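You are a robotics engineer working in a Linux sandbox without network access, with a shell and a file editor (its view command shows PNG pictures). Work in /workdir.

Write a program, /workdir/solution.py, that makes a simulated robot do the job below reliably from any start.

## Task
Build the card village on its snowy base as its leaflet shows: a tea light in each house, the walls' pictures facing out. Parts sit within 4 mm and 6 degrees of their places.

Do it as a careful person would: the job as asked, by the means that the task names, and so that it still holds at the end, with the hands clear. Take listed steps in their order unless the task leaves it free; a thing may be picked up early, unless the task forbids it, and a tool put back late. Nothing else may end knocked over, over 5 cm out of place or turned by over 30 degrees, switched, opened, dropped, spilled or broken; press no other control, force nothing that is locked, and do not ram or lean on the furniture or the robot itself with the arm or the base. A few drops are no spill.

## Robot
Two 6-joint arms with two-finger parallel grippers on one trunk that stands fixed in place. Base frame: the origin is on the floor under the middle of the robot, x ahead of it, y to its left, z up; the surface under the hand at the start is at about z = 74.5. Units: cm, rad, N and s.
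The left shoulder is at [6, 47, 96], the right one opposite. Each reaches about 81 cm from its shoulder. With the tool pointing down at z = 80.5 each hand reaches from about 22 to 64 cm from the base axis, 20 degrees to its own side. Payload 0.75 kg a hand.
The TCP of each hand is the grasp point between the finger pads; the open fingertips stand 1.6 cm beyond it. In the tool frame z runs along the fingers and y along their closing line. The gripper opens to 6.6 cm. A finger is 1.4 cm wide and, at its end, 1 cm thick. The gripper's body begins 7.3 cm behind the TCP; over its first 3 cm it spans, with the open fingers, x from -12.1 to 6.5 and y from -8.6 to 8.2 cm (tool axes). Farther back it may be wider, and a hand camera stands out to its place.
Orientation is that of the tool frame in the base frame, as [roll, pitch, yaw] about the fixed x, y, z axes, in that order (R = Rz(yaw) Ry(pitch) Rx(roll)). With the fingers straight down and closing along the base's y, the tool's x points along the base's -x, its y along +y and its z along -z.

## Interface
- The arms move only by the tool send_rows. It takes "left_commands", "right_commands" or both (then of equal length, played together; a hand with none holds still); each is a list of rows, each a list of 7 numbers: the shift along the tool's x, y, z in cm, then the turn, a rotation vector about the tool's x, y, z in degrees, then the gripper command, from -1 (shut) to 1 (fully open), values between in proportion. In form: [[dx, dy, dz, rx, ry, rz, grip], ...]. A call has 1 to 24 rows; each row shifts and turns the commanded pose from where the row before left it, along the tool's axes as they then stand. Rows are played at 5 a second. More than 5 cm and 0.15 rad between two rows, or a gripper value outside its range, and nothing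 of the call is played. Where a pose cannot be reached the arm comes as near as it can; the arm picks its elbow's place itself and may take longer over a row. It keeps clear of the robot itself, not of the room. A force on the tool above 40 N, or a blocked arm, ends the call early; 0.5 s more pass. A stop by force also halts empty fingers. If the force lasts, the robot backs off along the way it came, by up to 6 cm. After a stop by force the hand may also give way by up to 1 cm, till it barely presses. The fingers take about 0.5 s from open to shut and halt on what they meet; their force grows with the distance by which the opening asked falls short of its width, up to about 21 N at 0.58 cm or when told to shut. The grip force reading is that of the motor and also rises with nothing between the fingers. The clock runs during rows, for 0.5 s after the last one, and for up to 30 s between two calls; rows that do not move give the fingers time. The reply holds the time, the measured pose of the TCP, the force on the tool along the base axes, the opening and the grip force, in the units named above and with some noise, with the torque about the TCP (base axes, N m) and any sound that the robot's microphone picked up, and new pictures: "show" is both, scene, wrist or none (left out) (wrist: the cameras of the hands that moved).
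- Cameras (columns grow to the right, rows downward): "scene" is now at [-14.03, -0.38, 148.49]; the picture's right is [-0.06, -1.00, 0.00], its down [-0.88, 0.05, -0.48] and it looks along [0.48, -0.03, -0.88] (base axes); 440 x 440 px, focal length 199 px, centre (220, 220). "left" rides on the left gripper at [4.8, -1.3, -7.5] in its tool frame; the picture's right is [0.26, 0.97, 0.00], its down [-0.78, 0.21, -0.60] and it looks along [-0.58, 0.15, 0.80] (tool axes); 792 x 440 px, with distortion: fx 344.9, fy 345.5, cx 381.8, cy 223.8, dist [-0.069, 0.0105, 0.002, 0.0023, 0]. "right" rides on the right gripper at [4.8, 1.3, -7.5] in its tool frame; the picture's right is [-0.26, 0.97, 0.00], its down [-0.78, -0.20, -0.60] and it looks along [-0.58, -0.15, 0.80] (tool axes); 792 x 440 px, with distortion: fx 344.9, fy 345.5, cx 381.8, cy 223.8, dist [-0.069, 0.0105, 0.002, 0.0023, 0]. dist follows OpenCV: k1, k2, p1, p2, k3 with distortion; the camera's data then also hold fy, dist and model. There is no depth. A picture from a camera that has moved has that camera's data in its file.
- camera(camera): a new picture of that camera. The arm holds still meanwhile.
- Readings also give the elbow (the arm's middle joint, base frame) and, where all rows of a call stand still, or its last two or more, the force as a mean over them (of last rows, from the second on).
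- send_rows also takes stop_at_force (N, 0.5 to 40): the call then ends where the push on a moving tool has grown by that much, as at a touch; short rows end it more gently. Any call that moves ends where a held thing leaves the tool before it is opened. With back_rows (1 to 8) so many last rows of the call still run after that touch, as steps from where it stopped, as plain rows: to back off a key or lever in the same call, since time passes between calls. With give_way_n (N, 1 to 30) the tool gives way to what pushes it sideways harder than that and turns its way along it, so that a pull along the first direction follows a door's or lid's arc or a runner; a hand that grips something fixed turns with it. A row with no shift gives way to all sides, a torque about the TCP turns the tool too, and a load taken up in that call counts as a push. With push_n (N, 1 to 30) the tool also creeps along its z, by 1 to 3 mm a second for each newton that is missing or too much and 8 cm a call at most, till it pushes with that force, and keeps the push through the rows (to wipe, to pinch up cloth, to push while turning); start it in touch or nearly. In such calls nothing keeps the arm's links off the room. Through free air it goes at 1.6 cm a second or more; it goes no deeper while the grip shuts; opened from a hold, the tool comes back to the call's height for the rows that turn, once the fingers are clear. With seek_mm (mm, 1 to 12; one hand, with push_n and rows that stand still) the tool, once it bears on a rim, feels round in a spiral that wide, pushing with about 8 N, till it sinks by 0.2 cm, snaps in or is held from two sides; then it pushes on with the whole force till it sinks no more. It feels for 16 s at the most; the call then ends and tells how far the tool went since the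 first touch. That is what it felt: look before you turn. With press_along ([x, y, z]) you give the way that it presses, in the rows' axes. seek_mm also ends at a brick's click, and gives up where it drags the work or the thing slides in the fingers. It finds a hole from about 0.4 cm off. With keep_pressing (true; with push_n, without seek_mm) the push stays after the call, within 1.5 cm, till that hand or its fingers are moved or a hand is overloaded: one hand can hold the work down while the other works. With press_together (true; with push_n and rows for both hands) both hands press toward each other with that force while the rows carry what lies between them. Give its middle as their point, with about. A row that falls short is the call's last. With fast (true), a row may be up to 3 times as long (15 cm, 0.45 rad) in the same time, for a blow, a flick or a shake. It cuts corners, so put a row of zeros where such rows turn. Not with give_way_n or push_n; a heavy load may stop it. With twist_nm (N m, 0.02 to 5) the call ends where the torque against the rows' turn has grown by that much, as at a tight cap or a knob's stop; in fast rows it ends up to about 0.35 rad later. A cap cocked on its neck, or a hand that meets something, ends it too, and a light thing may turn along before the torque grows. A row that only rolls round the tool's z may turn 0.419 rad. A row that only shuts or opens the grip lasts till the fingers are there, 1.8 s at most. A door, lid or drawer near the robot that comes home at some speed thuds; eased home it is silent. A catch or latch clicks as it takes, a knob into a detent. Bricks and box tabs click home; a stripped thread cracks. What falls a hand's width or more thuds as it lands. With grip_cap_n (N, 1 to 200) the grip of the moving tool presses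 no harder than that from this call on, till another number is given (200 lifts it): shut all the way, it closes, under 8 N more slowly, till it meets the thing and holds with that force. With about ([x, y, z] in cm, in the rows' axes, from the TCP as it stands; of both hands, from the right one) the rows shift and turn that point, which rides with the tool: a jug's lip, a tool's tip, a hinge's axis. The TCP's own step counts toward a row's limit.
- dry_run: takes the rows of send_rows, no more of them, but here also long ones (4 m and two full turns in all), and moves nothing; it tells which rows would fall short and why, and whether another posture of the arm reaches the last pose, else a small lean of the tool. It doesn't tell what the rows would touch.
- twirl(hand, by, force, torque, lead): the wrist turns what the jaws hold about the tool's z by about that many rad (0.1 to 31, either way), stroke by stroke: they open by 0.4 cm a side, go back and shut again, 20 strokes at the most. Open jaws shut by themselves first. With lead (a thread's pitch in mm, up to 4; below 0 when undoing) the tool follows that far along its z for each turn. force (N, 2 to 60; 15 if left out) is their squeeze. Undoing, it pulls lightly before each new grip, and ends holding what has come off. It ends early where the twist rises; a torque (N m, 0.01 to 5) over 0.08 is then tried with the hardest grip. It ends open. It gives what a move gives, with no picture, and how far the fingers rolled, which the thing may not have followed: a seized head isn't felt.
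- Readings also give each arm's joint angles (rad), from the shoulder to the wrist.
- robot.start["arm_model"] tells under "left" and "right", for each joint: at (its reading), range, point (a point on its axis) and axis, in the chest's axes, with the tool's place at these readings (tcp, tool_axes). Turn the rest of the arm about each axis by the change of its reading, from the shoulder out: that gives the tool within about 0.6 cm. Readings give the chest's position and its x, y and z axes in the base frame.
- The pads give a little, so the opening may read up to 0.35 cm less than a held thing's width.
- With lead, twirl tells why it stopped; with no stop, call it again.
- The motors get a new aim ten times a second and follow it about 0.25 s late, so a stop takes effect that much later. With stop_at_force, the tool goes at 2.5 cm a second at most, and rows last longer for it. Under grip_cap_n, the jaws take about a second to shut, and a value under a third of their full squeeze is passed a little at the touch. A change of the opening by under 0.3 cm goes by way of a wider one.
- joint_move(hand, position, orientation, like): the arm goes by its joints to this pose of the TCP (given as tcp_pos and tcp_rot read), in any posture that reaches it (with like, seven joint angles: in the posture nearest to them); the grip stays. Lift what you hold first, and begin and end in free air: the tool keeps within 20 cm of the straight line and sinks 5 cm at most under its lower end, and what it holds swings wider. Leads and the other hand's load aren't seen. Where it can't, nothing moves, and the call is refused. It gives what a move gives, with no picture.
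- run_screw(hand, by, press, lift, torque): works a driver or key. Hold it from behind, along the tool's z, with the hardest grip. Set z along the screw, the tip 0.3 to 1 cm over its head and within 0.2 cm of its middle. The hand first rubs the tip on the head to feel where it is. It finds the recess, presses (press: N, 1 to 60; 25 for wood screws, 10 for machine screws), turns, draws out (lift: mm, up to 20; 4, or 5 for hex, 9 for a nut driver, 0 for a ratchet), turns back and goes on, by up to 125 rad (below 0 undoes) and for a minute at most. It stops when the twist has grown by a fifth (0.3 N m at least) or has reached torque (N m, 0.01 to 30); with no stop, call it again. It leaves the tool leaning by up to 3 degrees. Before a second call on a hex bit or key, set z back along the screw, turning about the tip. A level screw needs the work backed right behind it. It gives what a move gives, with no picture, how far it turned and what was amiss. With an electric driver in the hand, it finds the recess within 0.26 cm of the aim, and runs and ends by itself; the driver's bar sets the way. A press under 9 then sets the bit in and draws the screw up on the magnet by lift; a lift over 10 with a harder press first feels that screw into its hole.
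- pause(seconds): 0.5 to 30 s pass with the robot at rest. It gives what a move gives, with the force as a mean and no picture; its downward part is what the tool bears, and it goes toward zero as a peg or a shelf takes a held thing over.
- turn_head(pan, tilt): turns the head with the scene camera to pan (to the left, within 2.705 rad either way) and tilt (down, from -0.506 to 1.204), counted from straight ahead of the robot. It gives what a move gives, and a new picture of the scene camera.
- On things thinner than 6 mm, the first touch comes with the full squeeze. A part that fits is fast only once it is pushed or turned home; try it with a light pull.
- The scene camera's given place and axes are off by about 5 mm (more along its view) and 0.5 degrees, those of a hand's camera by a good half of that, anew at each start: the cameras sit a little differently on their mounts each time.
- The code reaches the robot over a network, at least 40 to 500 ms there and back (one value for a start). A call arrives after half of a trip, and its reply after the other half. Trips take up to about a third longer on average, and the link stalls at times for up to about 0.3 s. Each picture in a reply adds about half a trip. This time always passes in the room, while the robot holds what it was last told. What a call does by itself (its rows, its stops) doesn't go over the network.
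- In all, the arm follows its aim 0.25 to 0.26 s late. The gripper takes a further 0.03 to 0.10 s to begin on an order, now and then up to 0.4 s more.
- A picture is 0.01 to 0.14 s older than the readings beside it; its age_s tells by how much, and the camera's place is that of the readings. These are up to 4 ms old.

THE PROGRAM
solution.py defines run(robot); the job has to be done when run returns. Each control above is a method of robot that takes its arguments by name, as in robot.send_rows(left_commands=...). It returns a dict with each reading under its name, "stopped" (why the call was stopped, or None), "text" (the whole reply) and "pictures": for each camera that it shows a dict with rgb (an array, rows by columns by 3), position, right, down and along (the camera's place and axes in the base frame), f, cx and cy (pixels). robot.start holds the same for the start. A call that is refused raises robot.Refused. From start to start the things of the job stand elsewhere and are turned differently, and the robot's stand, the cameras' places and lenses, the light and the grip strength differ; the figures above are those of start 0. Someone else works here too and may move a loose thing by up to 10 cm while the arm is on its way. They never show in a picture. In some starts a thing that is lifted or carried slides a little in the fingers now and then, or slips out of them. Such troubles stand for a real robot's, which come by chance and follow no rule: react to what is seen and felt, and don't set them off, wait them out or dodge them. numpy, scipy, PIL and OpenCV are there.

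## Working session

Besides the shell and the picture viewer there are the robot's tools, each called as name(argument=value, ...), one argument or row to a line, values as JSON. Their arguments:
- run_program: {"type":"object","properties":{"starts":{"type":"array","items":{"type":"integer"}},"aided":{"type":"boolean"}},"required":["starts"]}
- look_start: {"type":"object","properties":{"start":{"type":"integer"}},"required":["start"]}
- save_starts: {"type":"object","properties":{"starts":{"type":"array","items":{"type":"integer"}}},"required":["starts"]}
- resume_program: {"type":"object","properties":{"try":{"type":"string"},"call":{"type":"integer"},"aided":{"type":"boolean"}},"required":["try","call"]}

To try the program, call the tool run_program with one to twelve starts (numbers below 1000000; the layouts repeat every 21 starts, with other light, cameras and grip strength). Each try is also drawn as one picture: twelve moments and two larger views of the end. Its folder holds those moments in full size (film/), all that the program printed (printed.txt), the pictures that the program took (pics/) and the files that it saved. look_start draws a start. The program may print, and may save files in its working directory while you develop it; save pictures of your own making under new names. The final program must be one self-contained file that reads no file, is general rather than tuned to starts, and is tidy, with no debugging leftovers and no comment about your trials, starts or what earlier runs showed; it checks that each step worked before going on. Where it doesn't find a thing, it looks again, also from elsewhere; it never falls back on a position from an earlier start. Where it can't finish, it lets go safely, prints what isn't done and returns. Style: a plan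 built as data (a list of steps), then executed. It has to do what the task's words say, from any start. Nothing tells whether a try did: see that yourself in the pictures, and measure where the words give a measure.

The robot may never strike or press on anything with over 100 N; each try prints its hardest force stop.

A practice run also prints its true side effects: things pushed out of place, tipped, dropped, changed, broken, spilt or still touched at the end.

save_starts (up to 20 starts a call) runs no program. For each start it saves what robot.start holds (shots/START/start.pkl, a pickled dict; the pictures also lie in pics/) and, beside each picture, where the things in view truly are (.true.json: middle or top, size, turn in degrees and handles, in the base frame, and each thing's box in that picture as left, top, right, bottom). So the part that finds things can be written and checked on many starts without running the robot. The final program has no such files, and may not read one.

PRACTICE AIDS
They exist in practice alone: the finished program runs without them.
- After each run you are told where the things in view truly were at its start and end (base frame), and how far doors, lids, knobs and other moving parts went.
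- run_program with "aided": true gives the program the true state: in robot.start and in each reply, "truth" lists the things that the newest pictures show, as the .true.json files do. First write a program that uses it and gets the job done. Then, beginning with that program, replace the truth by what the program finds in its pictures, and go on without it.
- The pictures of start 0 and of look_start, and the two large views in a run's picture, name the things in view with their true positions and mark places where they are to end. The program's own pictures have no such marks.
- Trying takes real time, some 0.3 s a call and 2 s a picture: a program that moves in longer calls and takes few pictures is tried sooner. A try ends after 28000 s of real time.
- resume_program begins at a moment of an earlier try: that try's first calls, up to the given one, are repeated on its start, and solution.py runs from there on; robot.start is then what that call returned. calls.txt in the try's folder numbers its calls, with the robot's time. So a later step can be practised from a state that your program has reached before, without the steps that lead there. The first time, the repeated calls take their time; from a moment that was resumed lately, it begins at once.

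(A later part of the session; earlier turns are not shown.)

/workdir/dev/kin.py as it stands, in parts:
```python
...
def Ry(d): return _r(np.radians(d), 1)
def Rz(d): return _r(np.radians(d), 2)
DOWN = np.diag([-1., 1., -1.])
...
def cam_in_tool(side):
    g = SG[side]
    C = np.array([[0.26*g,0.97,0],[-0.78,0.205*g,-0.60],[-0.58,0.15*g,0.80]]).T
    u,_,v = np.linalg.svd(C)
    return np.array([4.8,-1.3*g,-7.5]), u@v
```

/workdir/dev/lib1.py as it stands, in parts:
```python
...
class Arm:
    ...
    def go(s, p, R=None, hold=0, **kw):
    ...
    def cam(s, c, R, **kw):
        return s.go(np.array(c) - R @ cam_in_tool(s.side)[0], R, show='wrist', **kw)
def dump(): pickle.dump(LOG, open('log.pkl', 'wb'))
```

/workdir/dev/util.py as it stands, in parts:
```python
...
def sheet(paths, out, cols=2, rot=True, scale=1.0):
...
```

run_program(
  starts=[0],
)

```text
start 0: the program ran to its end; ended at 48 s after 27 calls; force stops 0; side effects: none; picture: runs/004_start0/film.png
truly, at the start (base frame, cm): village base middle [36.4, -2.8, 75.4], turned -81.0 degrees; battery tea light middle [64.0, 9.4, 76.3], turned 20.0 degrees; snowy roof middle [41.1, 21.0, 77.5], turned -87.0 degrees; door wall middle [49.8, -6.3, 79.6], turned -90.0 degrees; gable wall middle [56.1, 0.0, 79.6], turned -90.0 degrees; window wall middle [50.0, 18.9, 78.0], turned -90.0 degrees; window wall middle [49.7, -23.1, 78.0], turned -90.0 degrees; battery tea light middle [32.0, -27.8, 76.3], turned -111.0 degrees; snowy roof middle [40.5, -25.5, 77.5], turned -95.0 degrees; door wall middle [56.2, 16.8, 80.6], turned -90.0 degrees; gable wall middle [56.0, -16.8, 80.6], turned -90.0 degrees; window wall middle [56.0, -8.4, 79.0], turned -90.0 degrees; window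 wall middle [49.9, 2.1, 79.0], turned -90.0 degrees; short fir half middle [50.0, 10.5, 78.5], turned -90.0 degrees; tall fir half middle [56.1, 8.4, 79.7], turned -90.0 degrees; short fir half middle [49.8, -14.7, 78.5], turned -90.0 degrees
truly, at the end (base frame, cm): village base middle [36.4, -2.8, 75.4], turned -81.0 degrees; snowy roof middle [41.1, 21.0, 77.5], turned -87.0 degrees; door wall middle [49.8, -6.3, 79.6], turned -90.0 degrees; gable wall middle [56.1, 0.0, 79.6], turned -90.0 degrees; window wall middle [50.0, 18.9, 78.0], turned -90.0 degrees; window wall middle [49.7, -23.1, 78.0], turned -90.0 degrees; battery tea light middle [32.0, -27.8, 76.3], turned -111.0 degrees; snowy roof middle [40.5, -25.5, 77.5], turned -95.0 degrees; door wall middle [56.2, 16.8, 80.6], turned -90.0 degrees; gable wall middle [56.0, -16.8, 80.6], turned -90.0 degrees; window wall middle [56.0, -8.4, 79.0], turned -90.0 degrees; window wall middle [49.9, 2.1, 79.0], turned -90.0 degrees; short fir half middle [50.0, 10.5, 78.5], turned -90.0 degrees; tall fir half middle [56.1, 8.4, 79.7], turned -90.0 degrees; short fir half middle [49.8, -14.7, 78.5], turned -90.0 degrees; tall fir half middle [55.9, -25.2, 79.7], turned -90.0 degrees
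   minz 102.98999999999998
 right cmd [ 30. -35. 105.] err [0.09 0.41 0.1 ] [ 0.26  0.11 -0.09] F [4.3, 2.2, 2.3] w 6.63 0.2
   minz 95.11212752747281
 left cmd [53.83 13.3  98.86] err [0.05 0.34 0.26] [-0.54  0.09  0.48] F [-1.0, 2.2, 2.4] w 6.58 0.1
   minz 96.63010653995431
 left cmd [64.98 14.52 96.63] err [-0.21  0.17 -0.15] [-0.    0.57  0.31] F [-8.4, 7.2, 0.1] w 6.58 0.1
   minz 93.63010653995433
 left cmd [66.98 14.52 93.63] err [-0.38 -0.22 -0.16] [-0.16  0.7   0.13] F [-9.4, 6.9, 1.1] w 6.58 0.0
   minz 93.63010653995433
 left cmd [64.98  4.52 96.63] err [-0.12 -0.2   0.1 ] [-0.19 -0.1  -0.05] F [-7.2, 7.8, -0.1] w 6.58 0.0
UNREACHABLE [66.976  4.52  93.63 ] None
UNREACHABLE [66.613 -2.582 94.63 ] None
UNREACHABLE [64.979 -7.    94.856] None
   minz 94.15909605479084
 left cmd [ 35.  30. 100.] err [-0.03 -0.11 -0.09] [-0.06  0.25 -0.17] F [5.8, -0.7, -0.8] w 6.58 0.0
   minz 99.99999999999996
 left cmd [ 35.06  13.08 105.18] err [-0.42  0.58 -0.11] [ 0.17 -0.24 -0.14] F [-5.2, 2.7, -0.8] w 6.58 0.0
   minz 98.0
 right cmd [35. -8. 98.] err [ 0.   -0.4   0.12] [-0.44  0.23  0.21] F [-4.7, -7.9, -2.4] w 6.63 0.0
   minz 98.0
 right cmd [35. -8. 98.] err [ 0.11 -0.25  0.07] [-0.11 -0.02 -0.91] F [-4.5, -5.5, -1.6] w 6.63 0.0
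   minz 98.0
 right cmd [35. -8. 98.] err [ 0.22 -0.18  0.06] [-0.29 -0.09 -0.7 ] F [-1.7, -2.2, -0.3] w 6.63 0.1
   minz 98.0
 right cmd [35. -8. 98.] err [ 0.2  -0.16  0.01] [-0.27 -0.14 -0.72] F [-0.7, -0.7, 0.4] w 6.63 0.1
   minz 98.0
 right cmd [35. -8. 98.] err [ 0.24 -0.03  0.  ] [-0.02 -0.29 -0.4 ] F [1.2, -0.3, -0.6] w 6.63 0.0
   minz 98.0
 right cmd [35. -8. 98.] err [ 0.09 -0.11  0.01] [-0.29  0.09  0.73] F [-2.0, -4.2, -2.1] w 0.01 15.9
   minz 98.0
 right cmd [35. -8. 98.] err [ 0.12 -0.09  0.  ] [-0.32 -0.12  0.38] F [-2.2, -5.2, -1.3] w 0.01 16.6
   minz 96.23507372698964
 right cmd [ 35.  -4. 102.] err [-0.16  0.31 -0.45] [-0.5   0.6   0.76] F [5.4, 4.5, -3.1] w 6.58 0.0
   minz 102.00000000000004
 right cmd [ 30. -35. 105.] err [-0.1   0.14 -0.47] [0.37 1.09 0.78] F [0.3, -0.6, -3.1] w 6.58 0.1
```

```bash
cd /workdir; ls runs/004_start0 runs/004_start0/pics | grep -v json; python3 -c "
import sys,glob; sys.path.insert(0,'dev')
from util import *
P=sorted(glob.glob('runs/004_start0/pics/*png'))[3:]
sheet(P[:4],'tmp/a.png'); sheet(P[4:],'tmp/b.png')"
```

```text
runs/004_start0:
calls.txt
film
film.png
log.pkl
pics
printed.txt
solution.py

runs/004_start0/pics:
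000_left.png
000_right.png
000_scene.png
002_left.png
003_left.png
005_left.png
006_left.png
009_left.png
011_left.png
014_left.png
016_left.png
018_left.png
021_left.png
023_left.png
024_right.png
027_left.png
031_left.png
```

View /workdir/tmp/a.png

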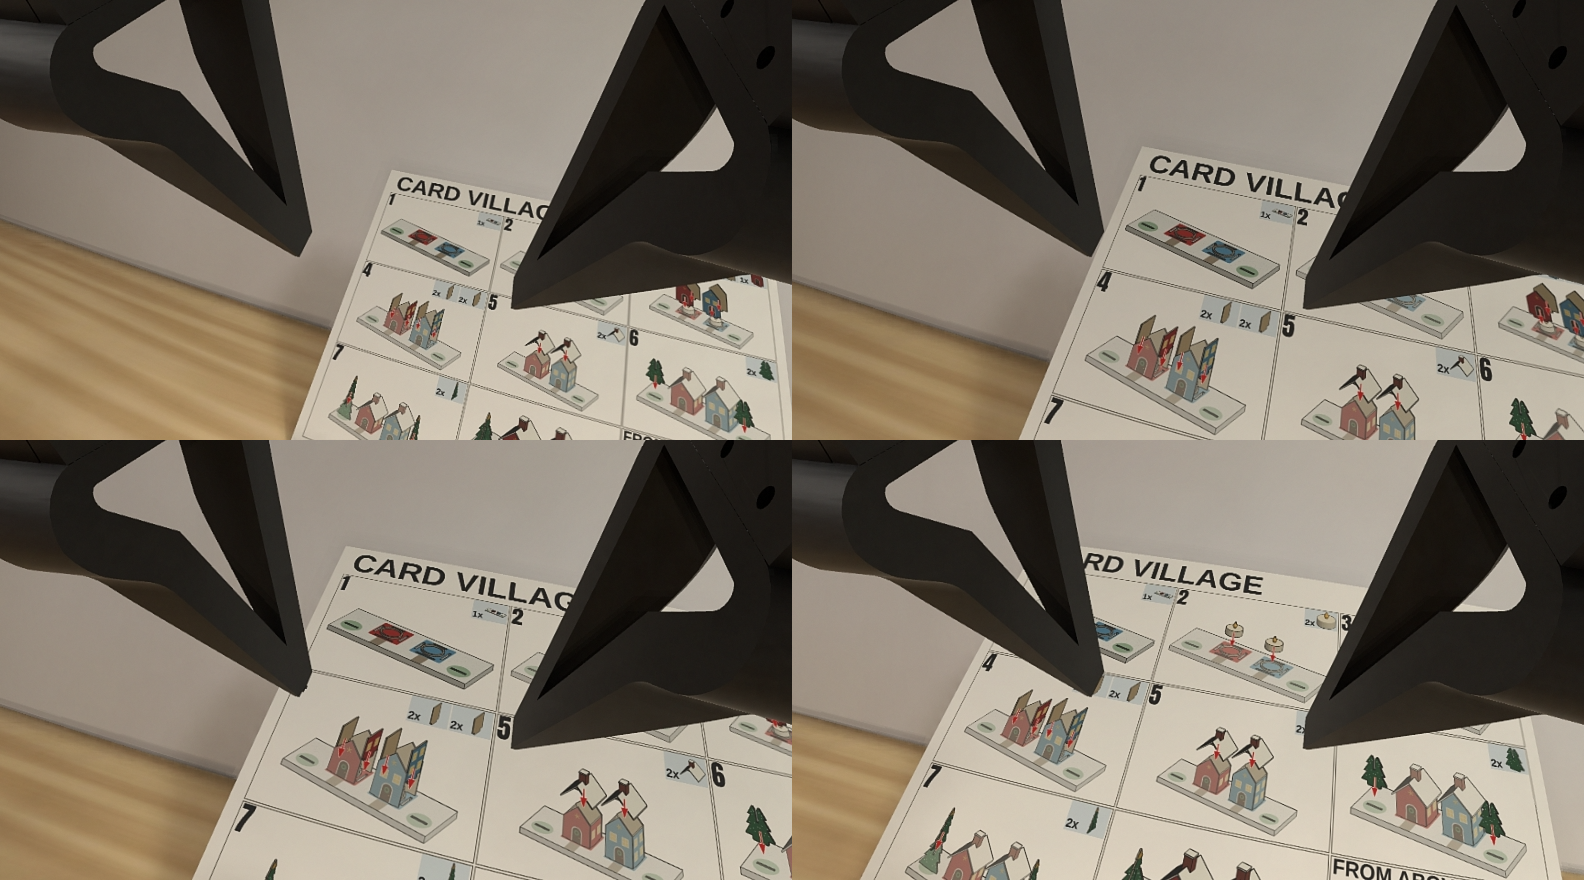

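View /workdir/tmp/b.png

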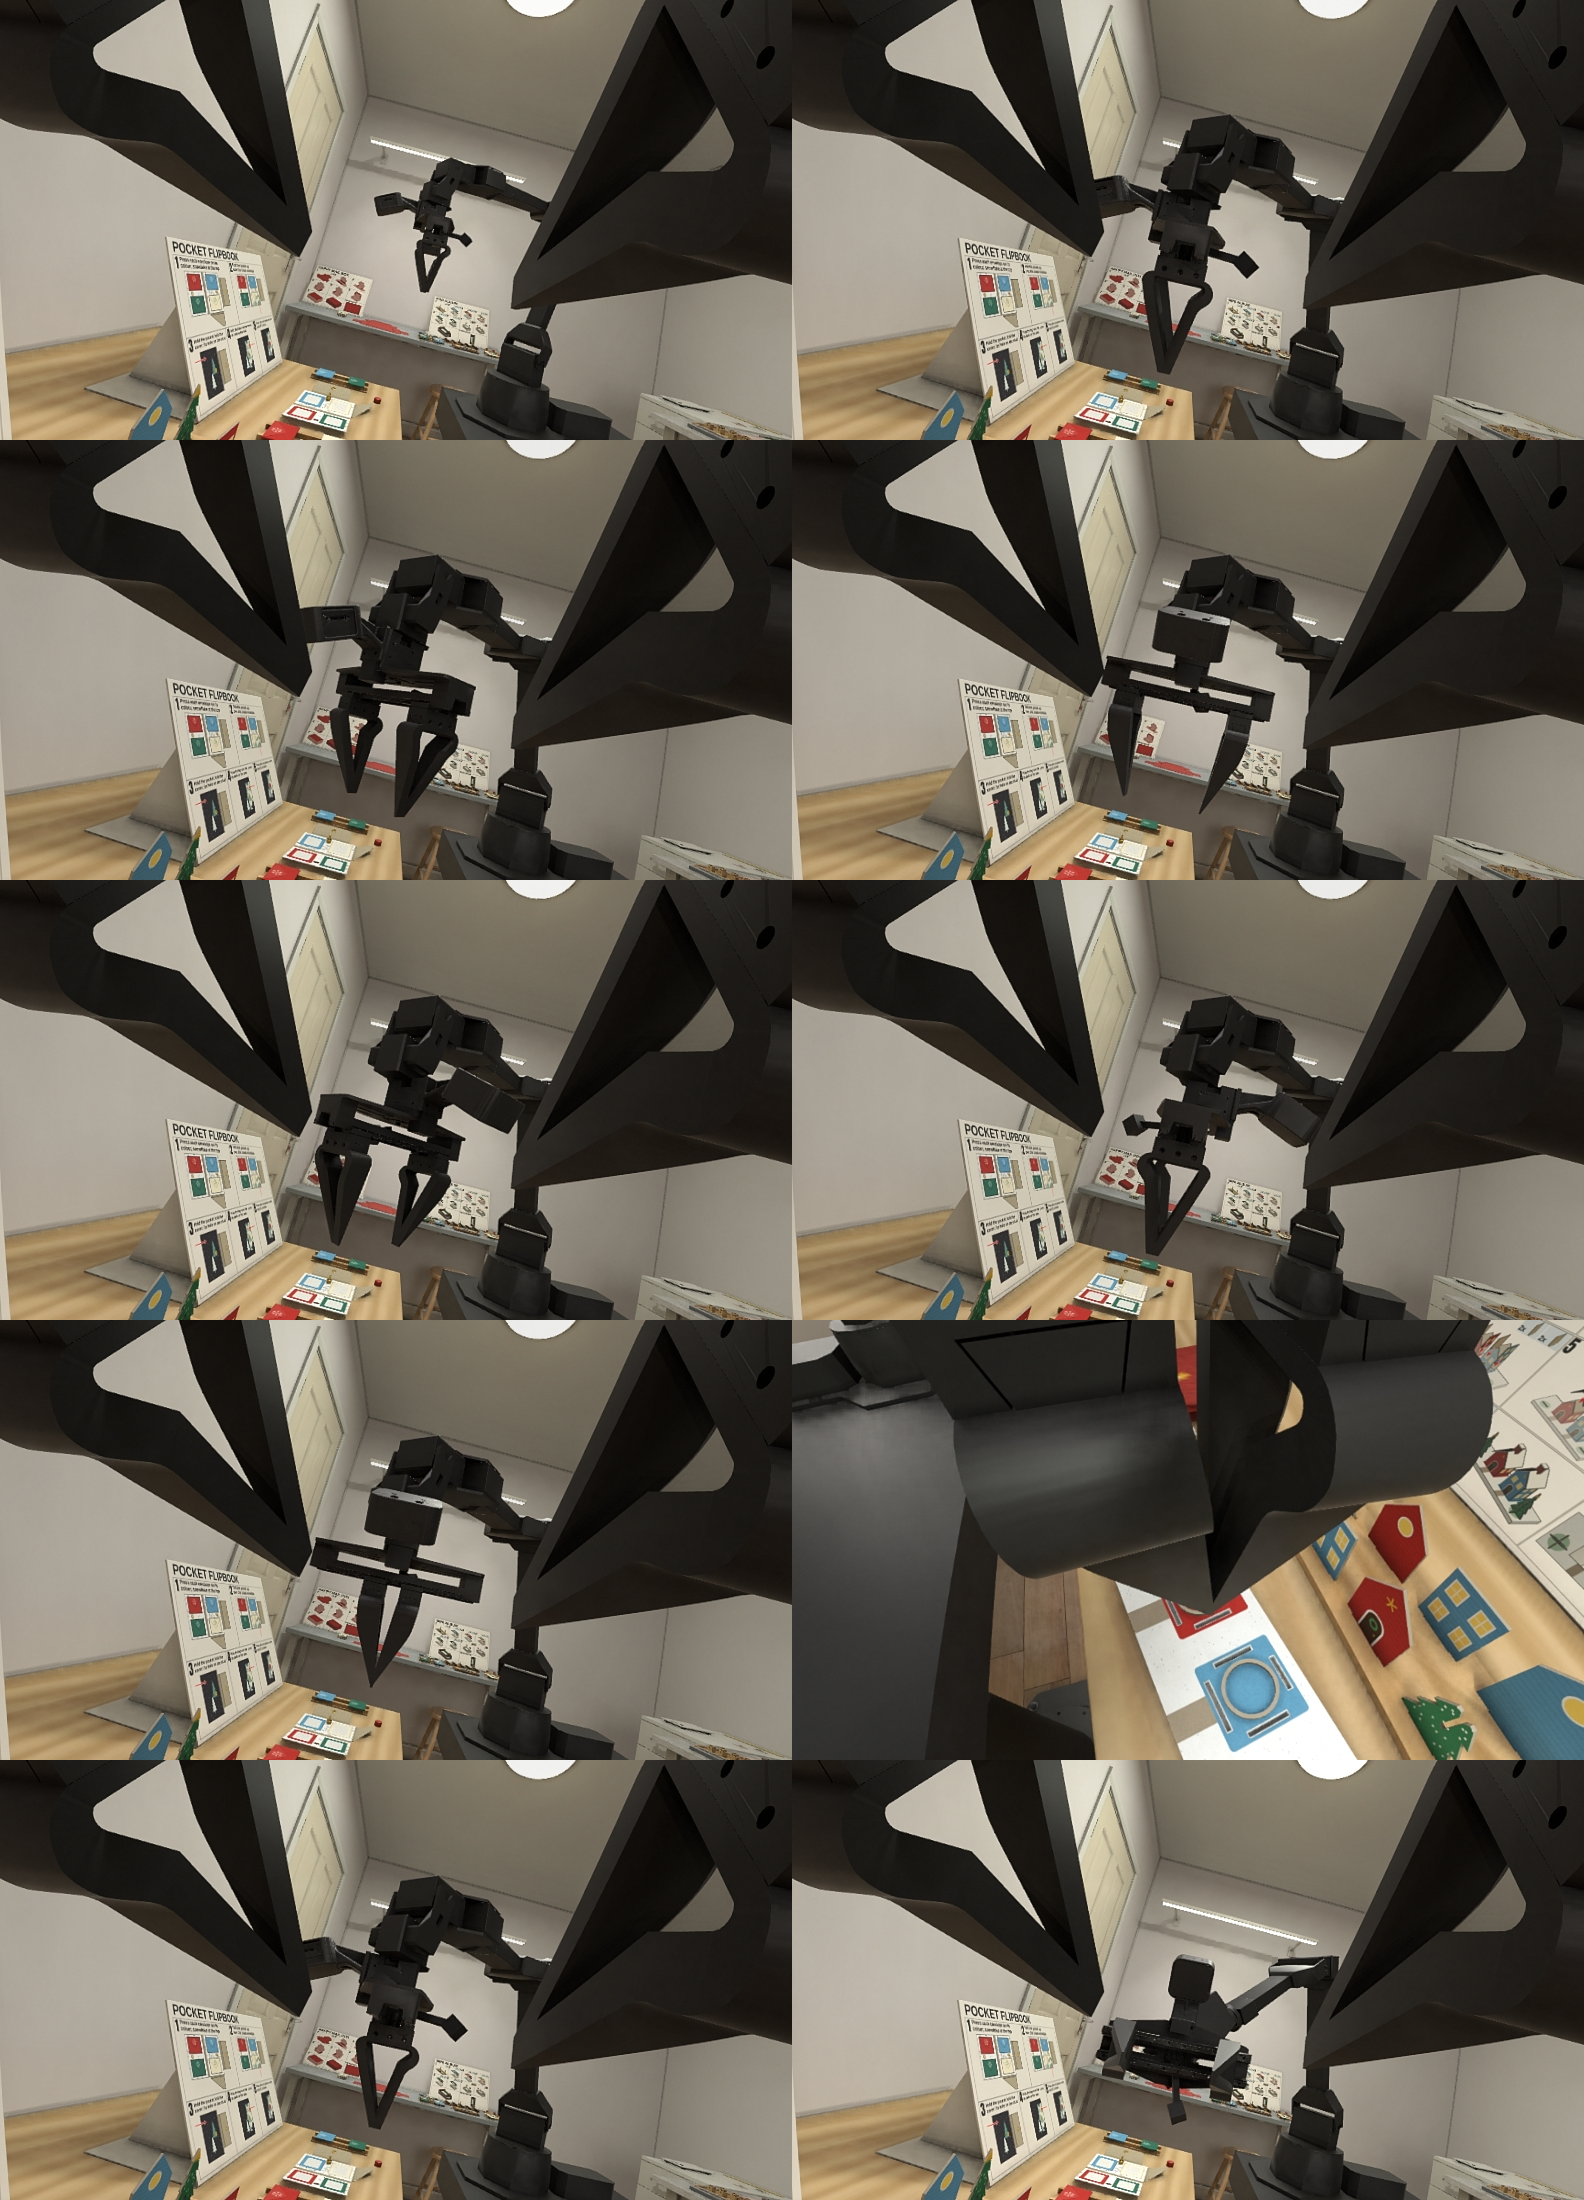

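```bash
cd /workdir; cat >> dev/lib1.py <<'EOF'
def view(a, t, R, dist, px=(382, 120), **kw):
    c, C = cam_in_tool(a.side)
    d = R @ C @ np.array([(px[0]-382)/345, (px[1]-224)/345, 1.]); d /= np.linalg.norm(d)
    return a.cam(np.array(t) - d*dist, R, **kw)
def T(yaw, pitch): return Rz(yaw) @ Ry(-pitch) @ DOWN
EOF
cat > dev/e3.py <<'EOF'
def run(robot):
    L, R = Arm(robot, 'left'), Arm(robot, 'right')
    R.go([30, -35, 105], DOWN)
    b = np.array([36.4, -2.8, 75.7]); u = Rz(-81) @ [1,0,0]
    view(L, b, T(0,0), 30)
    view(L, b, T(0,-10), 22, (382, 90))
    view(L, b-4.4*u, T(-5,-10), 14, (382, 110))
    view(L, b-4.4*u, T(-5,25), 13, (382, 110))
    view(L, b-4.4*u, T(-70,25), 13, (382, 110))
    view(L, b-13*u, T(-5,0), 13, (382, 110))
    view(L, b-13*u, T(-80,20), 13, (382, 110))
    L.go([36, 12, 95], DOWN)
    # rack
    view(L, [50, 18.9, 78], T(-10,45), 16, (382, 140))
    view(L, [50, 10.5, 78], T(-10,45), 16, (382, 140))
    view(L, [50, 2.1, 79], T(-10,45), 16, (382, 140))
    L.go([42, 8, 96], T(-10,30))
    view(L, [56, 16.8, 81], T(-10,35), 17, (382, 140))
    view(L, [56, 8.4, 80], T(-10,35), 17, (382, 140))
    view(L, [56, 0, 80], T(-15,35), 18, (382, 140))
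    L.go([42, 12, 98], T(-10,30))
    view(L, [53, 15, 78], T(-90,25), 20, (382, 140))
    view(L, [64, 9.4, 76], T(-40,30), 20, (382, 140))
    L.go([42, 18, 98], T(-10,30))
    view(L, [41.1, 21, 77], T(0,0), 16, (382, 140))
    view(L, [41.1, 21, 77], T(-10,45), 16, (382, 140))
    view(L, [41.1, 21, 77], T(-90,35), 16, (382, 140))
    L.go([30, 35, 105], DOWN)
    view(R, b, T(0,0), 30)
    view(R, b+4.4*u, T(15,-10), 14, (382, 110))
    view(R, b+13*u, T(15,0), 13, (382, 110))
    R.go([36, -15, 95], DOWN)
    view(R, [50, -6.3, 79], T(10,45), 16, (382, 140))
    view(R, [50, -14.7, 78], T(10,45), 16, (382, 140))
    R.go([42, -15, 96], T(10,30))
    view(R, [56, -8.4, 79], T(10,35), 18, (382, 140))
    view(R, [56, -16.8, 81], T(10,35), 17, (382, 140))
    view(R, [56, -25.2, 80], T(10,35), 17, (382, 140))
    R.go([35, -25, 96], T(10,0))
    view(R, [32, -27.8, 76], T(10,0), 14, (382, 140))
    view(R, [32, -27.8, 76], T(10,50), 14, (382, 140))
    R.go([30, -35, 105], DOWN)
    dump()
EOF
cat dev/kin.py dev/lib1.py dev/e3.py > solution.py
```

```text
(no output)
```

run_program(
  starts=[0],
)

```text
start 0: the program ran to its end; ended at 80 s after 36 calls; force stops 1, the hardest at 59 N; side effects: none; picture: runs/005_start0/film.png
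truly, at the start (base frame, cm): village base middle [36.4, -2.8, 75.4], turned -81.0 degrees; battery tea light middle [64.0, 9.4, 76.3], turned 20.0 degrees; snowy roof middle [41.1, 21.0, 77.5], turned -87.0 degrees; door wall middle [49.8, -6.3, 79.6], turned -90.0 degrees; gable wall middle [56.1, 0.0, 79.6], turned -90.0 degrees; window wall middle [50.0, 18.9, 78.0], turned -90.0 degrees; window wall middle [49.7, -23.1, 78.0], turned -90.0 degrees; battery tea light middle [32.0, -27.8, 76.3], turned -111.0 degrees; snowy roof middle [40.5, -25.5, 77.5], turned -95.0 degrees; door wall middle [56.2, 16.8, 80.6], turned -90.0 degrees; gable wall middle [56.0, -16.8, 80.6], turned -90.0 degrees; window wall middle [56.0, -8.4, 79.0], turned -90.0 degrees; window wall middle [49.9, 2.1, 79.0], turned -90.0 degrees; short fir half middle [50.0, 10.5, 78.5], turned -90.0 degrees; tall fir half middle [56.1, 8.4, 79.7], turned -90.0 degrees; short fir half middle [49.8, -14.7, 78.5], turned -90.0 degrees
truly, at the end (base frame, cm): village base middle [36.4, -2.8, 75.4], turned -81.0 degrees; snowy roof middle [42.6, 22.4, 77.5], turned -89.0 degrees; door wall middle [49.8, -6.3, 79.6], turned -90.0 degrees; gable wall middle [56.1, 0.0, 79.6], turned -90.0 degrees; window wall middle [50.0, 18.9, 78.0], turned -90.0 degrees; window wall middle [49.7, -23.1, 78.0], turned -90.0 degrees; battery tea light middle [28.1, -31.6, 76.3], turned -112.0 degrees; snowy roof middle [40.5, -25.5, 77.5], turned -95.0 degrees; door wall middle [56.7, 16.8, 80.6], turned -90.0 degrees; gable wall middle [56.0, -16.8, 80.6], turned -90.0 degrees; window wall middle [56.0, -8.4, 79.0], turned -90.0 degrees; window wall middle [49.9, 2.1, 79.0], turned -90.0 degrees; short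 fir half middle [50.0, 10.5, 78.5], turned -90.0 degrees; tall fir half middle [56.1, 8.4, 79.7], turned -90.0 degrees; short fir half middle [49.8, -14.7, 78.5], turned -90.0 degrees; tall fir half middle [55.9, -25.2, 79.7], turned -90.0 degrees
STOP stopped in row 15 (left hand): the force on the tool passed its limit at 59 N (the readings are from after the stop); the commanded pose is now the measured one
   ! stopped in row 15 (left hand): the force on the tool passed its limit at 59 N (the readings are from after the stop); the commanded pose is now the measured one
 left cmd [40.81 26.17 82.19] err [-5.05  6.73 -2.47] [40.62  3.17 46.49] F [0.6, -1.0, 2.3] w 6.58 0.0
   minz 82.1931904779936
 left cmd [ 30.  35. 105.] err [ -0.69 -17.89  -5.36] [41.42  2.7  46.45] F [-4.7, 8.7, -1.6] w 6.58 0.1
   minz 96.39757255335347
   ! right hand out of reach, approached as far as the arm can: row 12 (row 12: the arm would meet the other arm; short by 3.1 cm and 0.0 rad)
 right cmd [31.29 -1.51 96.4 ] err [ 1.39 -2.46  1.17] [-0.49 -0.    0.09] F [-4.9, -9.8, -3.0] w 6.63 0.1
   minz 81.30331663092282
 right cmd [38.59 -6.93 81.3 ] err [ 1.63 -2.16  1.6 ] [ 0.18 -0.58 -0.47] F [-0.5, -0.7, 2.2] w 6.63 0.0
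   minz 80.53165338217495
 right cmd [ 39.29 -15.68  80.53] err [ 1.06 -2.19  0.6 ] [-0.35  0.97 -0.18] F [6.6, 5.8, -2.1] w 6.63 0.0
   minz 80.53165338217497
 right cmd [ 36. -15.  95.] err [ 1.37 -2.73  0.35] [-1.18  1.15 -0.08] F [-0.7, -0.1, -3.6] w 6.63 0.0
   minz 83.2156725589891
 right cmd [44.04 -7.06 83.22] err [ 1.75 -2.44  1.95] [ 0.38 -0.15 -0.68] F [2.0, -0.1, 2.0] w 6.63 0.1
   minz 82.21567255898908
 right cmd [ 44.04 -15.46  82.22] err [ 1.37 -2.18  0.91] [-0.48  0.69 -0.17] F [4.6, 5.7, -4.2] w 6.63 0.1
   minz 82.21567255898908
 right cmd [ 42. -15.  96.] err [ 1.01 -2.42  0.25] [-1.29  0.79 -0.  ] F [-1.5, 0.5, -3.3] w 6.63 0.1
   minz 85.26614846745309
 right cmd [49.17 -9.11 85.27] err [ 0.83 -2.47  1.05] [-0.77  0.67  0.19] F [-5.4, -5.4, 1.0] w 6.63 0.1
   minz 85.26614846745309
 right cmd [ 50.01 -17.46  86.73] err [ 1.27 -2.22  0.48] [-0.59  0.99 -0.39] F [5.6, 6.3, -2.7] w 6.63 0.1
   minz 85.72966947272334
 right cmd [ 50.01 -25.86  85.73] err [ 1.23 -2.2   0.73] [-0.09  0.97 -0.46] F [6.1, 4.2, -2.8] w 6.63 0.0
   minz 85.72966947272334
 right cmd [ 35. -25.  96.] err [ 1.31 -2.68  0.47] [-0.48  0.91 -0.51] F [-0.8, -1.0, -3.7] w 6.63 0.0
   minz 81.3819647622954
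 right cmd [ 31.49 -27.8   81.38] err [ 1.59 -1.84  2.04] [ 0.69 -0.4   0.06] F [0.7, 1.8, 3.2] w 6.63 0.0
UNREACHABLE [ 27.606 -28.482  79.074] [ 1.18   0.365  2.747 -2.115  0.857  3.109]
   minz 81.3819647622954
 right cmd [ 30. -35. 105.] err [ 1.19 -2.41  1.  ] [0.09 1.32 0.09] F [-0.6, 0.1, -3.4] w 6.63 0.1
```

```bash
cd /workdir; head -48 runs/005_start0/printed.txt | grep -v minz; python3 -c "
import sys,glob; sys.path.insert(0,'dev')
from util import *
P=sorted(glob.glob('runs/005_start0/pics/*png'))[3:]
print(P)
sheet(P[:8],'tmp/a.png'); sheet(P[8:16],'tmp/b.png'); sheet(P[16:],'tmp/c.png')"
```

```text
 right cmd [ 30. -35. 105.] err [0.13 0.37 0.08] [ 0.26  0.11 -0.21] F [4.3, 2.3, 2.2] w 6.63 0.2
 left cmd [31.29 -4.09 96.4 ] err [-0.03  0.2  -0.45] [ 1.07  0.17 -0.32] F [-0.9, 2.1, 1.0] w 6.58 0.1
UNREACHABLE [37.9   -2.986 89.346] None
 left cmd [37.23  1.59 81.3 ] err [ 0.1   0.14 -1.08] [1.17 0.1  0.29] F [9.6, -11.6, -2.6] w 6.58 0.1
 left cmd [34.44  1.92 80.43] err [ 0.22  0.22 -0.86] [1.11 0.38 0.19] F [4.1, -7.9, -3.0] w 6.58 0.0
 left cmd [35.51  2.86 80.43] err [-0.16  0.02 -0.78] [ 0.85  0.4  -0.03] F [4.3, -5.8, -4.0] w 6.58 0.0
 left cmd [35.21 10.23 80.53] err [-0.31  0.05 -0.11] [ 0.5   0.07 -0.71] F [-4.0, 4.7, -0.1] w 6.58 0.0
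 left cmd [34.47 10.95 80.52] err [-0.09 -0.11 -0.45] [0.44 0.17 0.06] F [4.6, -5.9, -3.7] w 6.58 0.0
 left cmd [36. 12. 95.] err [ 0.1   0.32 -1.13] [ 0.66  0.69 -0.03] F [0.9, -0.2, -3.6] w 6.58 0.0
 left cmd [44.04 19.66 82.22] err [ 0.08 -0.45  0.61] [-0.6  -0.51 -0.29] F [1.0, -2.3, 1.7] w 6.58 0.1
 left cmd [44.04 11.26 82.22] err [0.01 0.23 0.3 ] [-0.26 -0.16  0.06] F [-3.8, 5.1, 1.3] w 6.58 0.0
 left cmd [44.04  2.86 83.22] err [0.02 0.23 0.07] [-0.06  0.03  0.33] F [-3.5, 6.7, 2.2] w 6.58 0.1
 left cmd [42.  8. 96.] err [-0.37  0.08 -1.24] [ 1.37  0.42 -0.37] F [-0.4, -1.0, -3.9] w 6.58 0.0
 left cmd [50.01 17.46 86.73] err [ 0.12 -0.09  0.6 ] [-0.49 -0.45 -0.  ] F [0.6, -0.2, 2.1] w 6.58 0.0
 left cmd [50.01  9.06 85.73] err [-0.18  0.29  0.09] [ 0.21 -0.05 -0.37] F [-5.0, 5.8, 1.6] w 6.58 0.1
 left cmd [49.26  1.3  86.27] err [-0.06  0.28  0.07] [0.46 0.16 0.29] F [-5.2, 8.3, 0.9] w 6.58 0.2
 left cmd [42. 12. 98.] err [-0.09 -0.48 -0.59] [ 0.36 -0.15 -0.07] F [3.9, -6.3, -0.6] w 6.58 0.0
 left cmd [52.31 22.12 86.71] err [-0.22 -0.16  0.2 ] [-0.04  0.08  0.37] F [-5.1, 1.0, 1.8] w 6.58 0.2
 left cmd [57.54 13.92 84.05] err [-0.17  0.21  0.09] [ 0.07  0.59 -0.21] F [-7.9, 5.2, 1.5] w 6.58 0.1
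 left cmd [42. 18. 98.] err [ 0.17 -0.13 -0.36] [ 0.14  0.59 -0.1 ] F [5.9, -4.7, -0.4] w 6.58 0.0
 left cmd [39.84 20.71 84.22] err [-0.27  0.09  0.35] [ 0.09 -0.29 -0.21] F [-6.2, 4.5, 0.4] w 6.58 0.1
 left cmd [35.14 21.76 81.22] err [ 0.31  0.04 -0.15] [0.24 0.04 0.74] F [2.9, -4.2, -3.1] w 6.58 0.2
STOP stopped in row 15 (left hand): the force on the tool passed its limit at 59 N (the readings are from after the stop); the commanded pose is now the measured one
   ! stopped in row 15 (left hand): the force on the tool passed its limit at 59 N (the readings are from after the stop); the commanded pose is now the measured one
 left cmd [40.81 26.17 82.19] err [-5.05  6.73 -2.47] [40.62  3.17 46.49] F [0.6, -1.0, 2.3] w 6.58 0.0
['runs/005_start0/pics/002_left.png', 'runs/005_start0/pics/003_left.png', 'runs/005_start0/pics/005_left.png', 'runs/005_start0/pics/006_left.png', 'runs/005_start0/pics/007_left.png', 'runs/005_start0/pics/009_left.png', 'runs/005_start0/pics/012_left.png', 'runs/005_start0/pics/013_left.png', 'runs/005_start0/pics/015_left.png', 'runs/005_start0/pics/017_left.png', 'runs/005_start0/pics/018_left.png', 'runs/005_start0/pics/020_left.png', 'runs/005_start0/pics/022_left.png', 'runs/005_start0/pics/024_left.png', 'runs/005_start0/pics/026_left.png', 'runs/005_start0/pics/028_left.png', 'runs/005_start0/pics/029_left.png', 'runs/005_start0/pics/032_right.png', 'runs/005_start0/pics/034_right.png', 'runs/005_start0/pics/035_right.png', 'runs/005_start0/pics/038_right.png', 'runs/005_start0/pics/039_right.png', 'runs/005_start0/pics/042_right.png', 'runs/005_start0/pics/043_right.png', 'runs/005_start0/pics/044_right.png', 'runs/005_start0/pics/047_right.png']
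```

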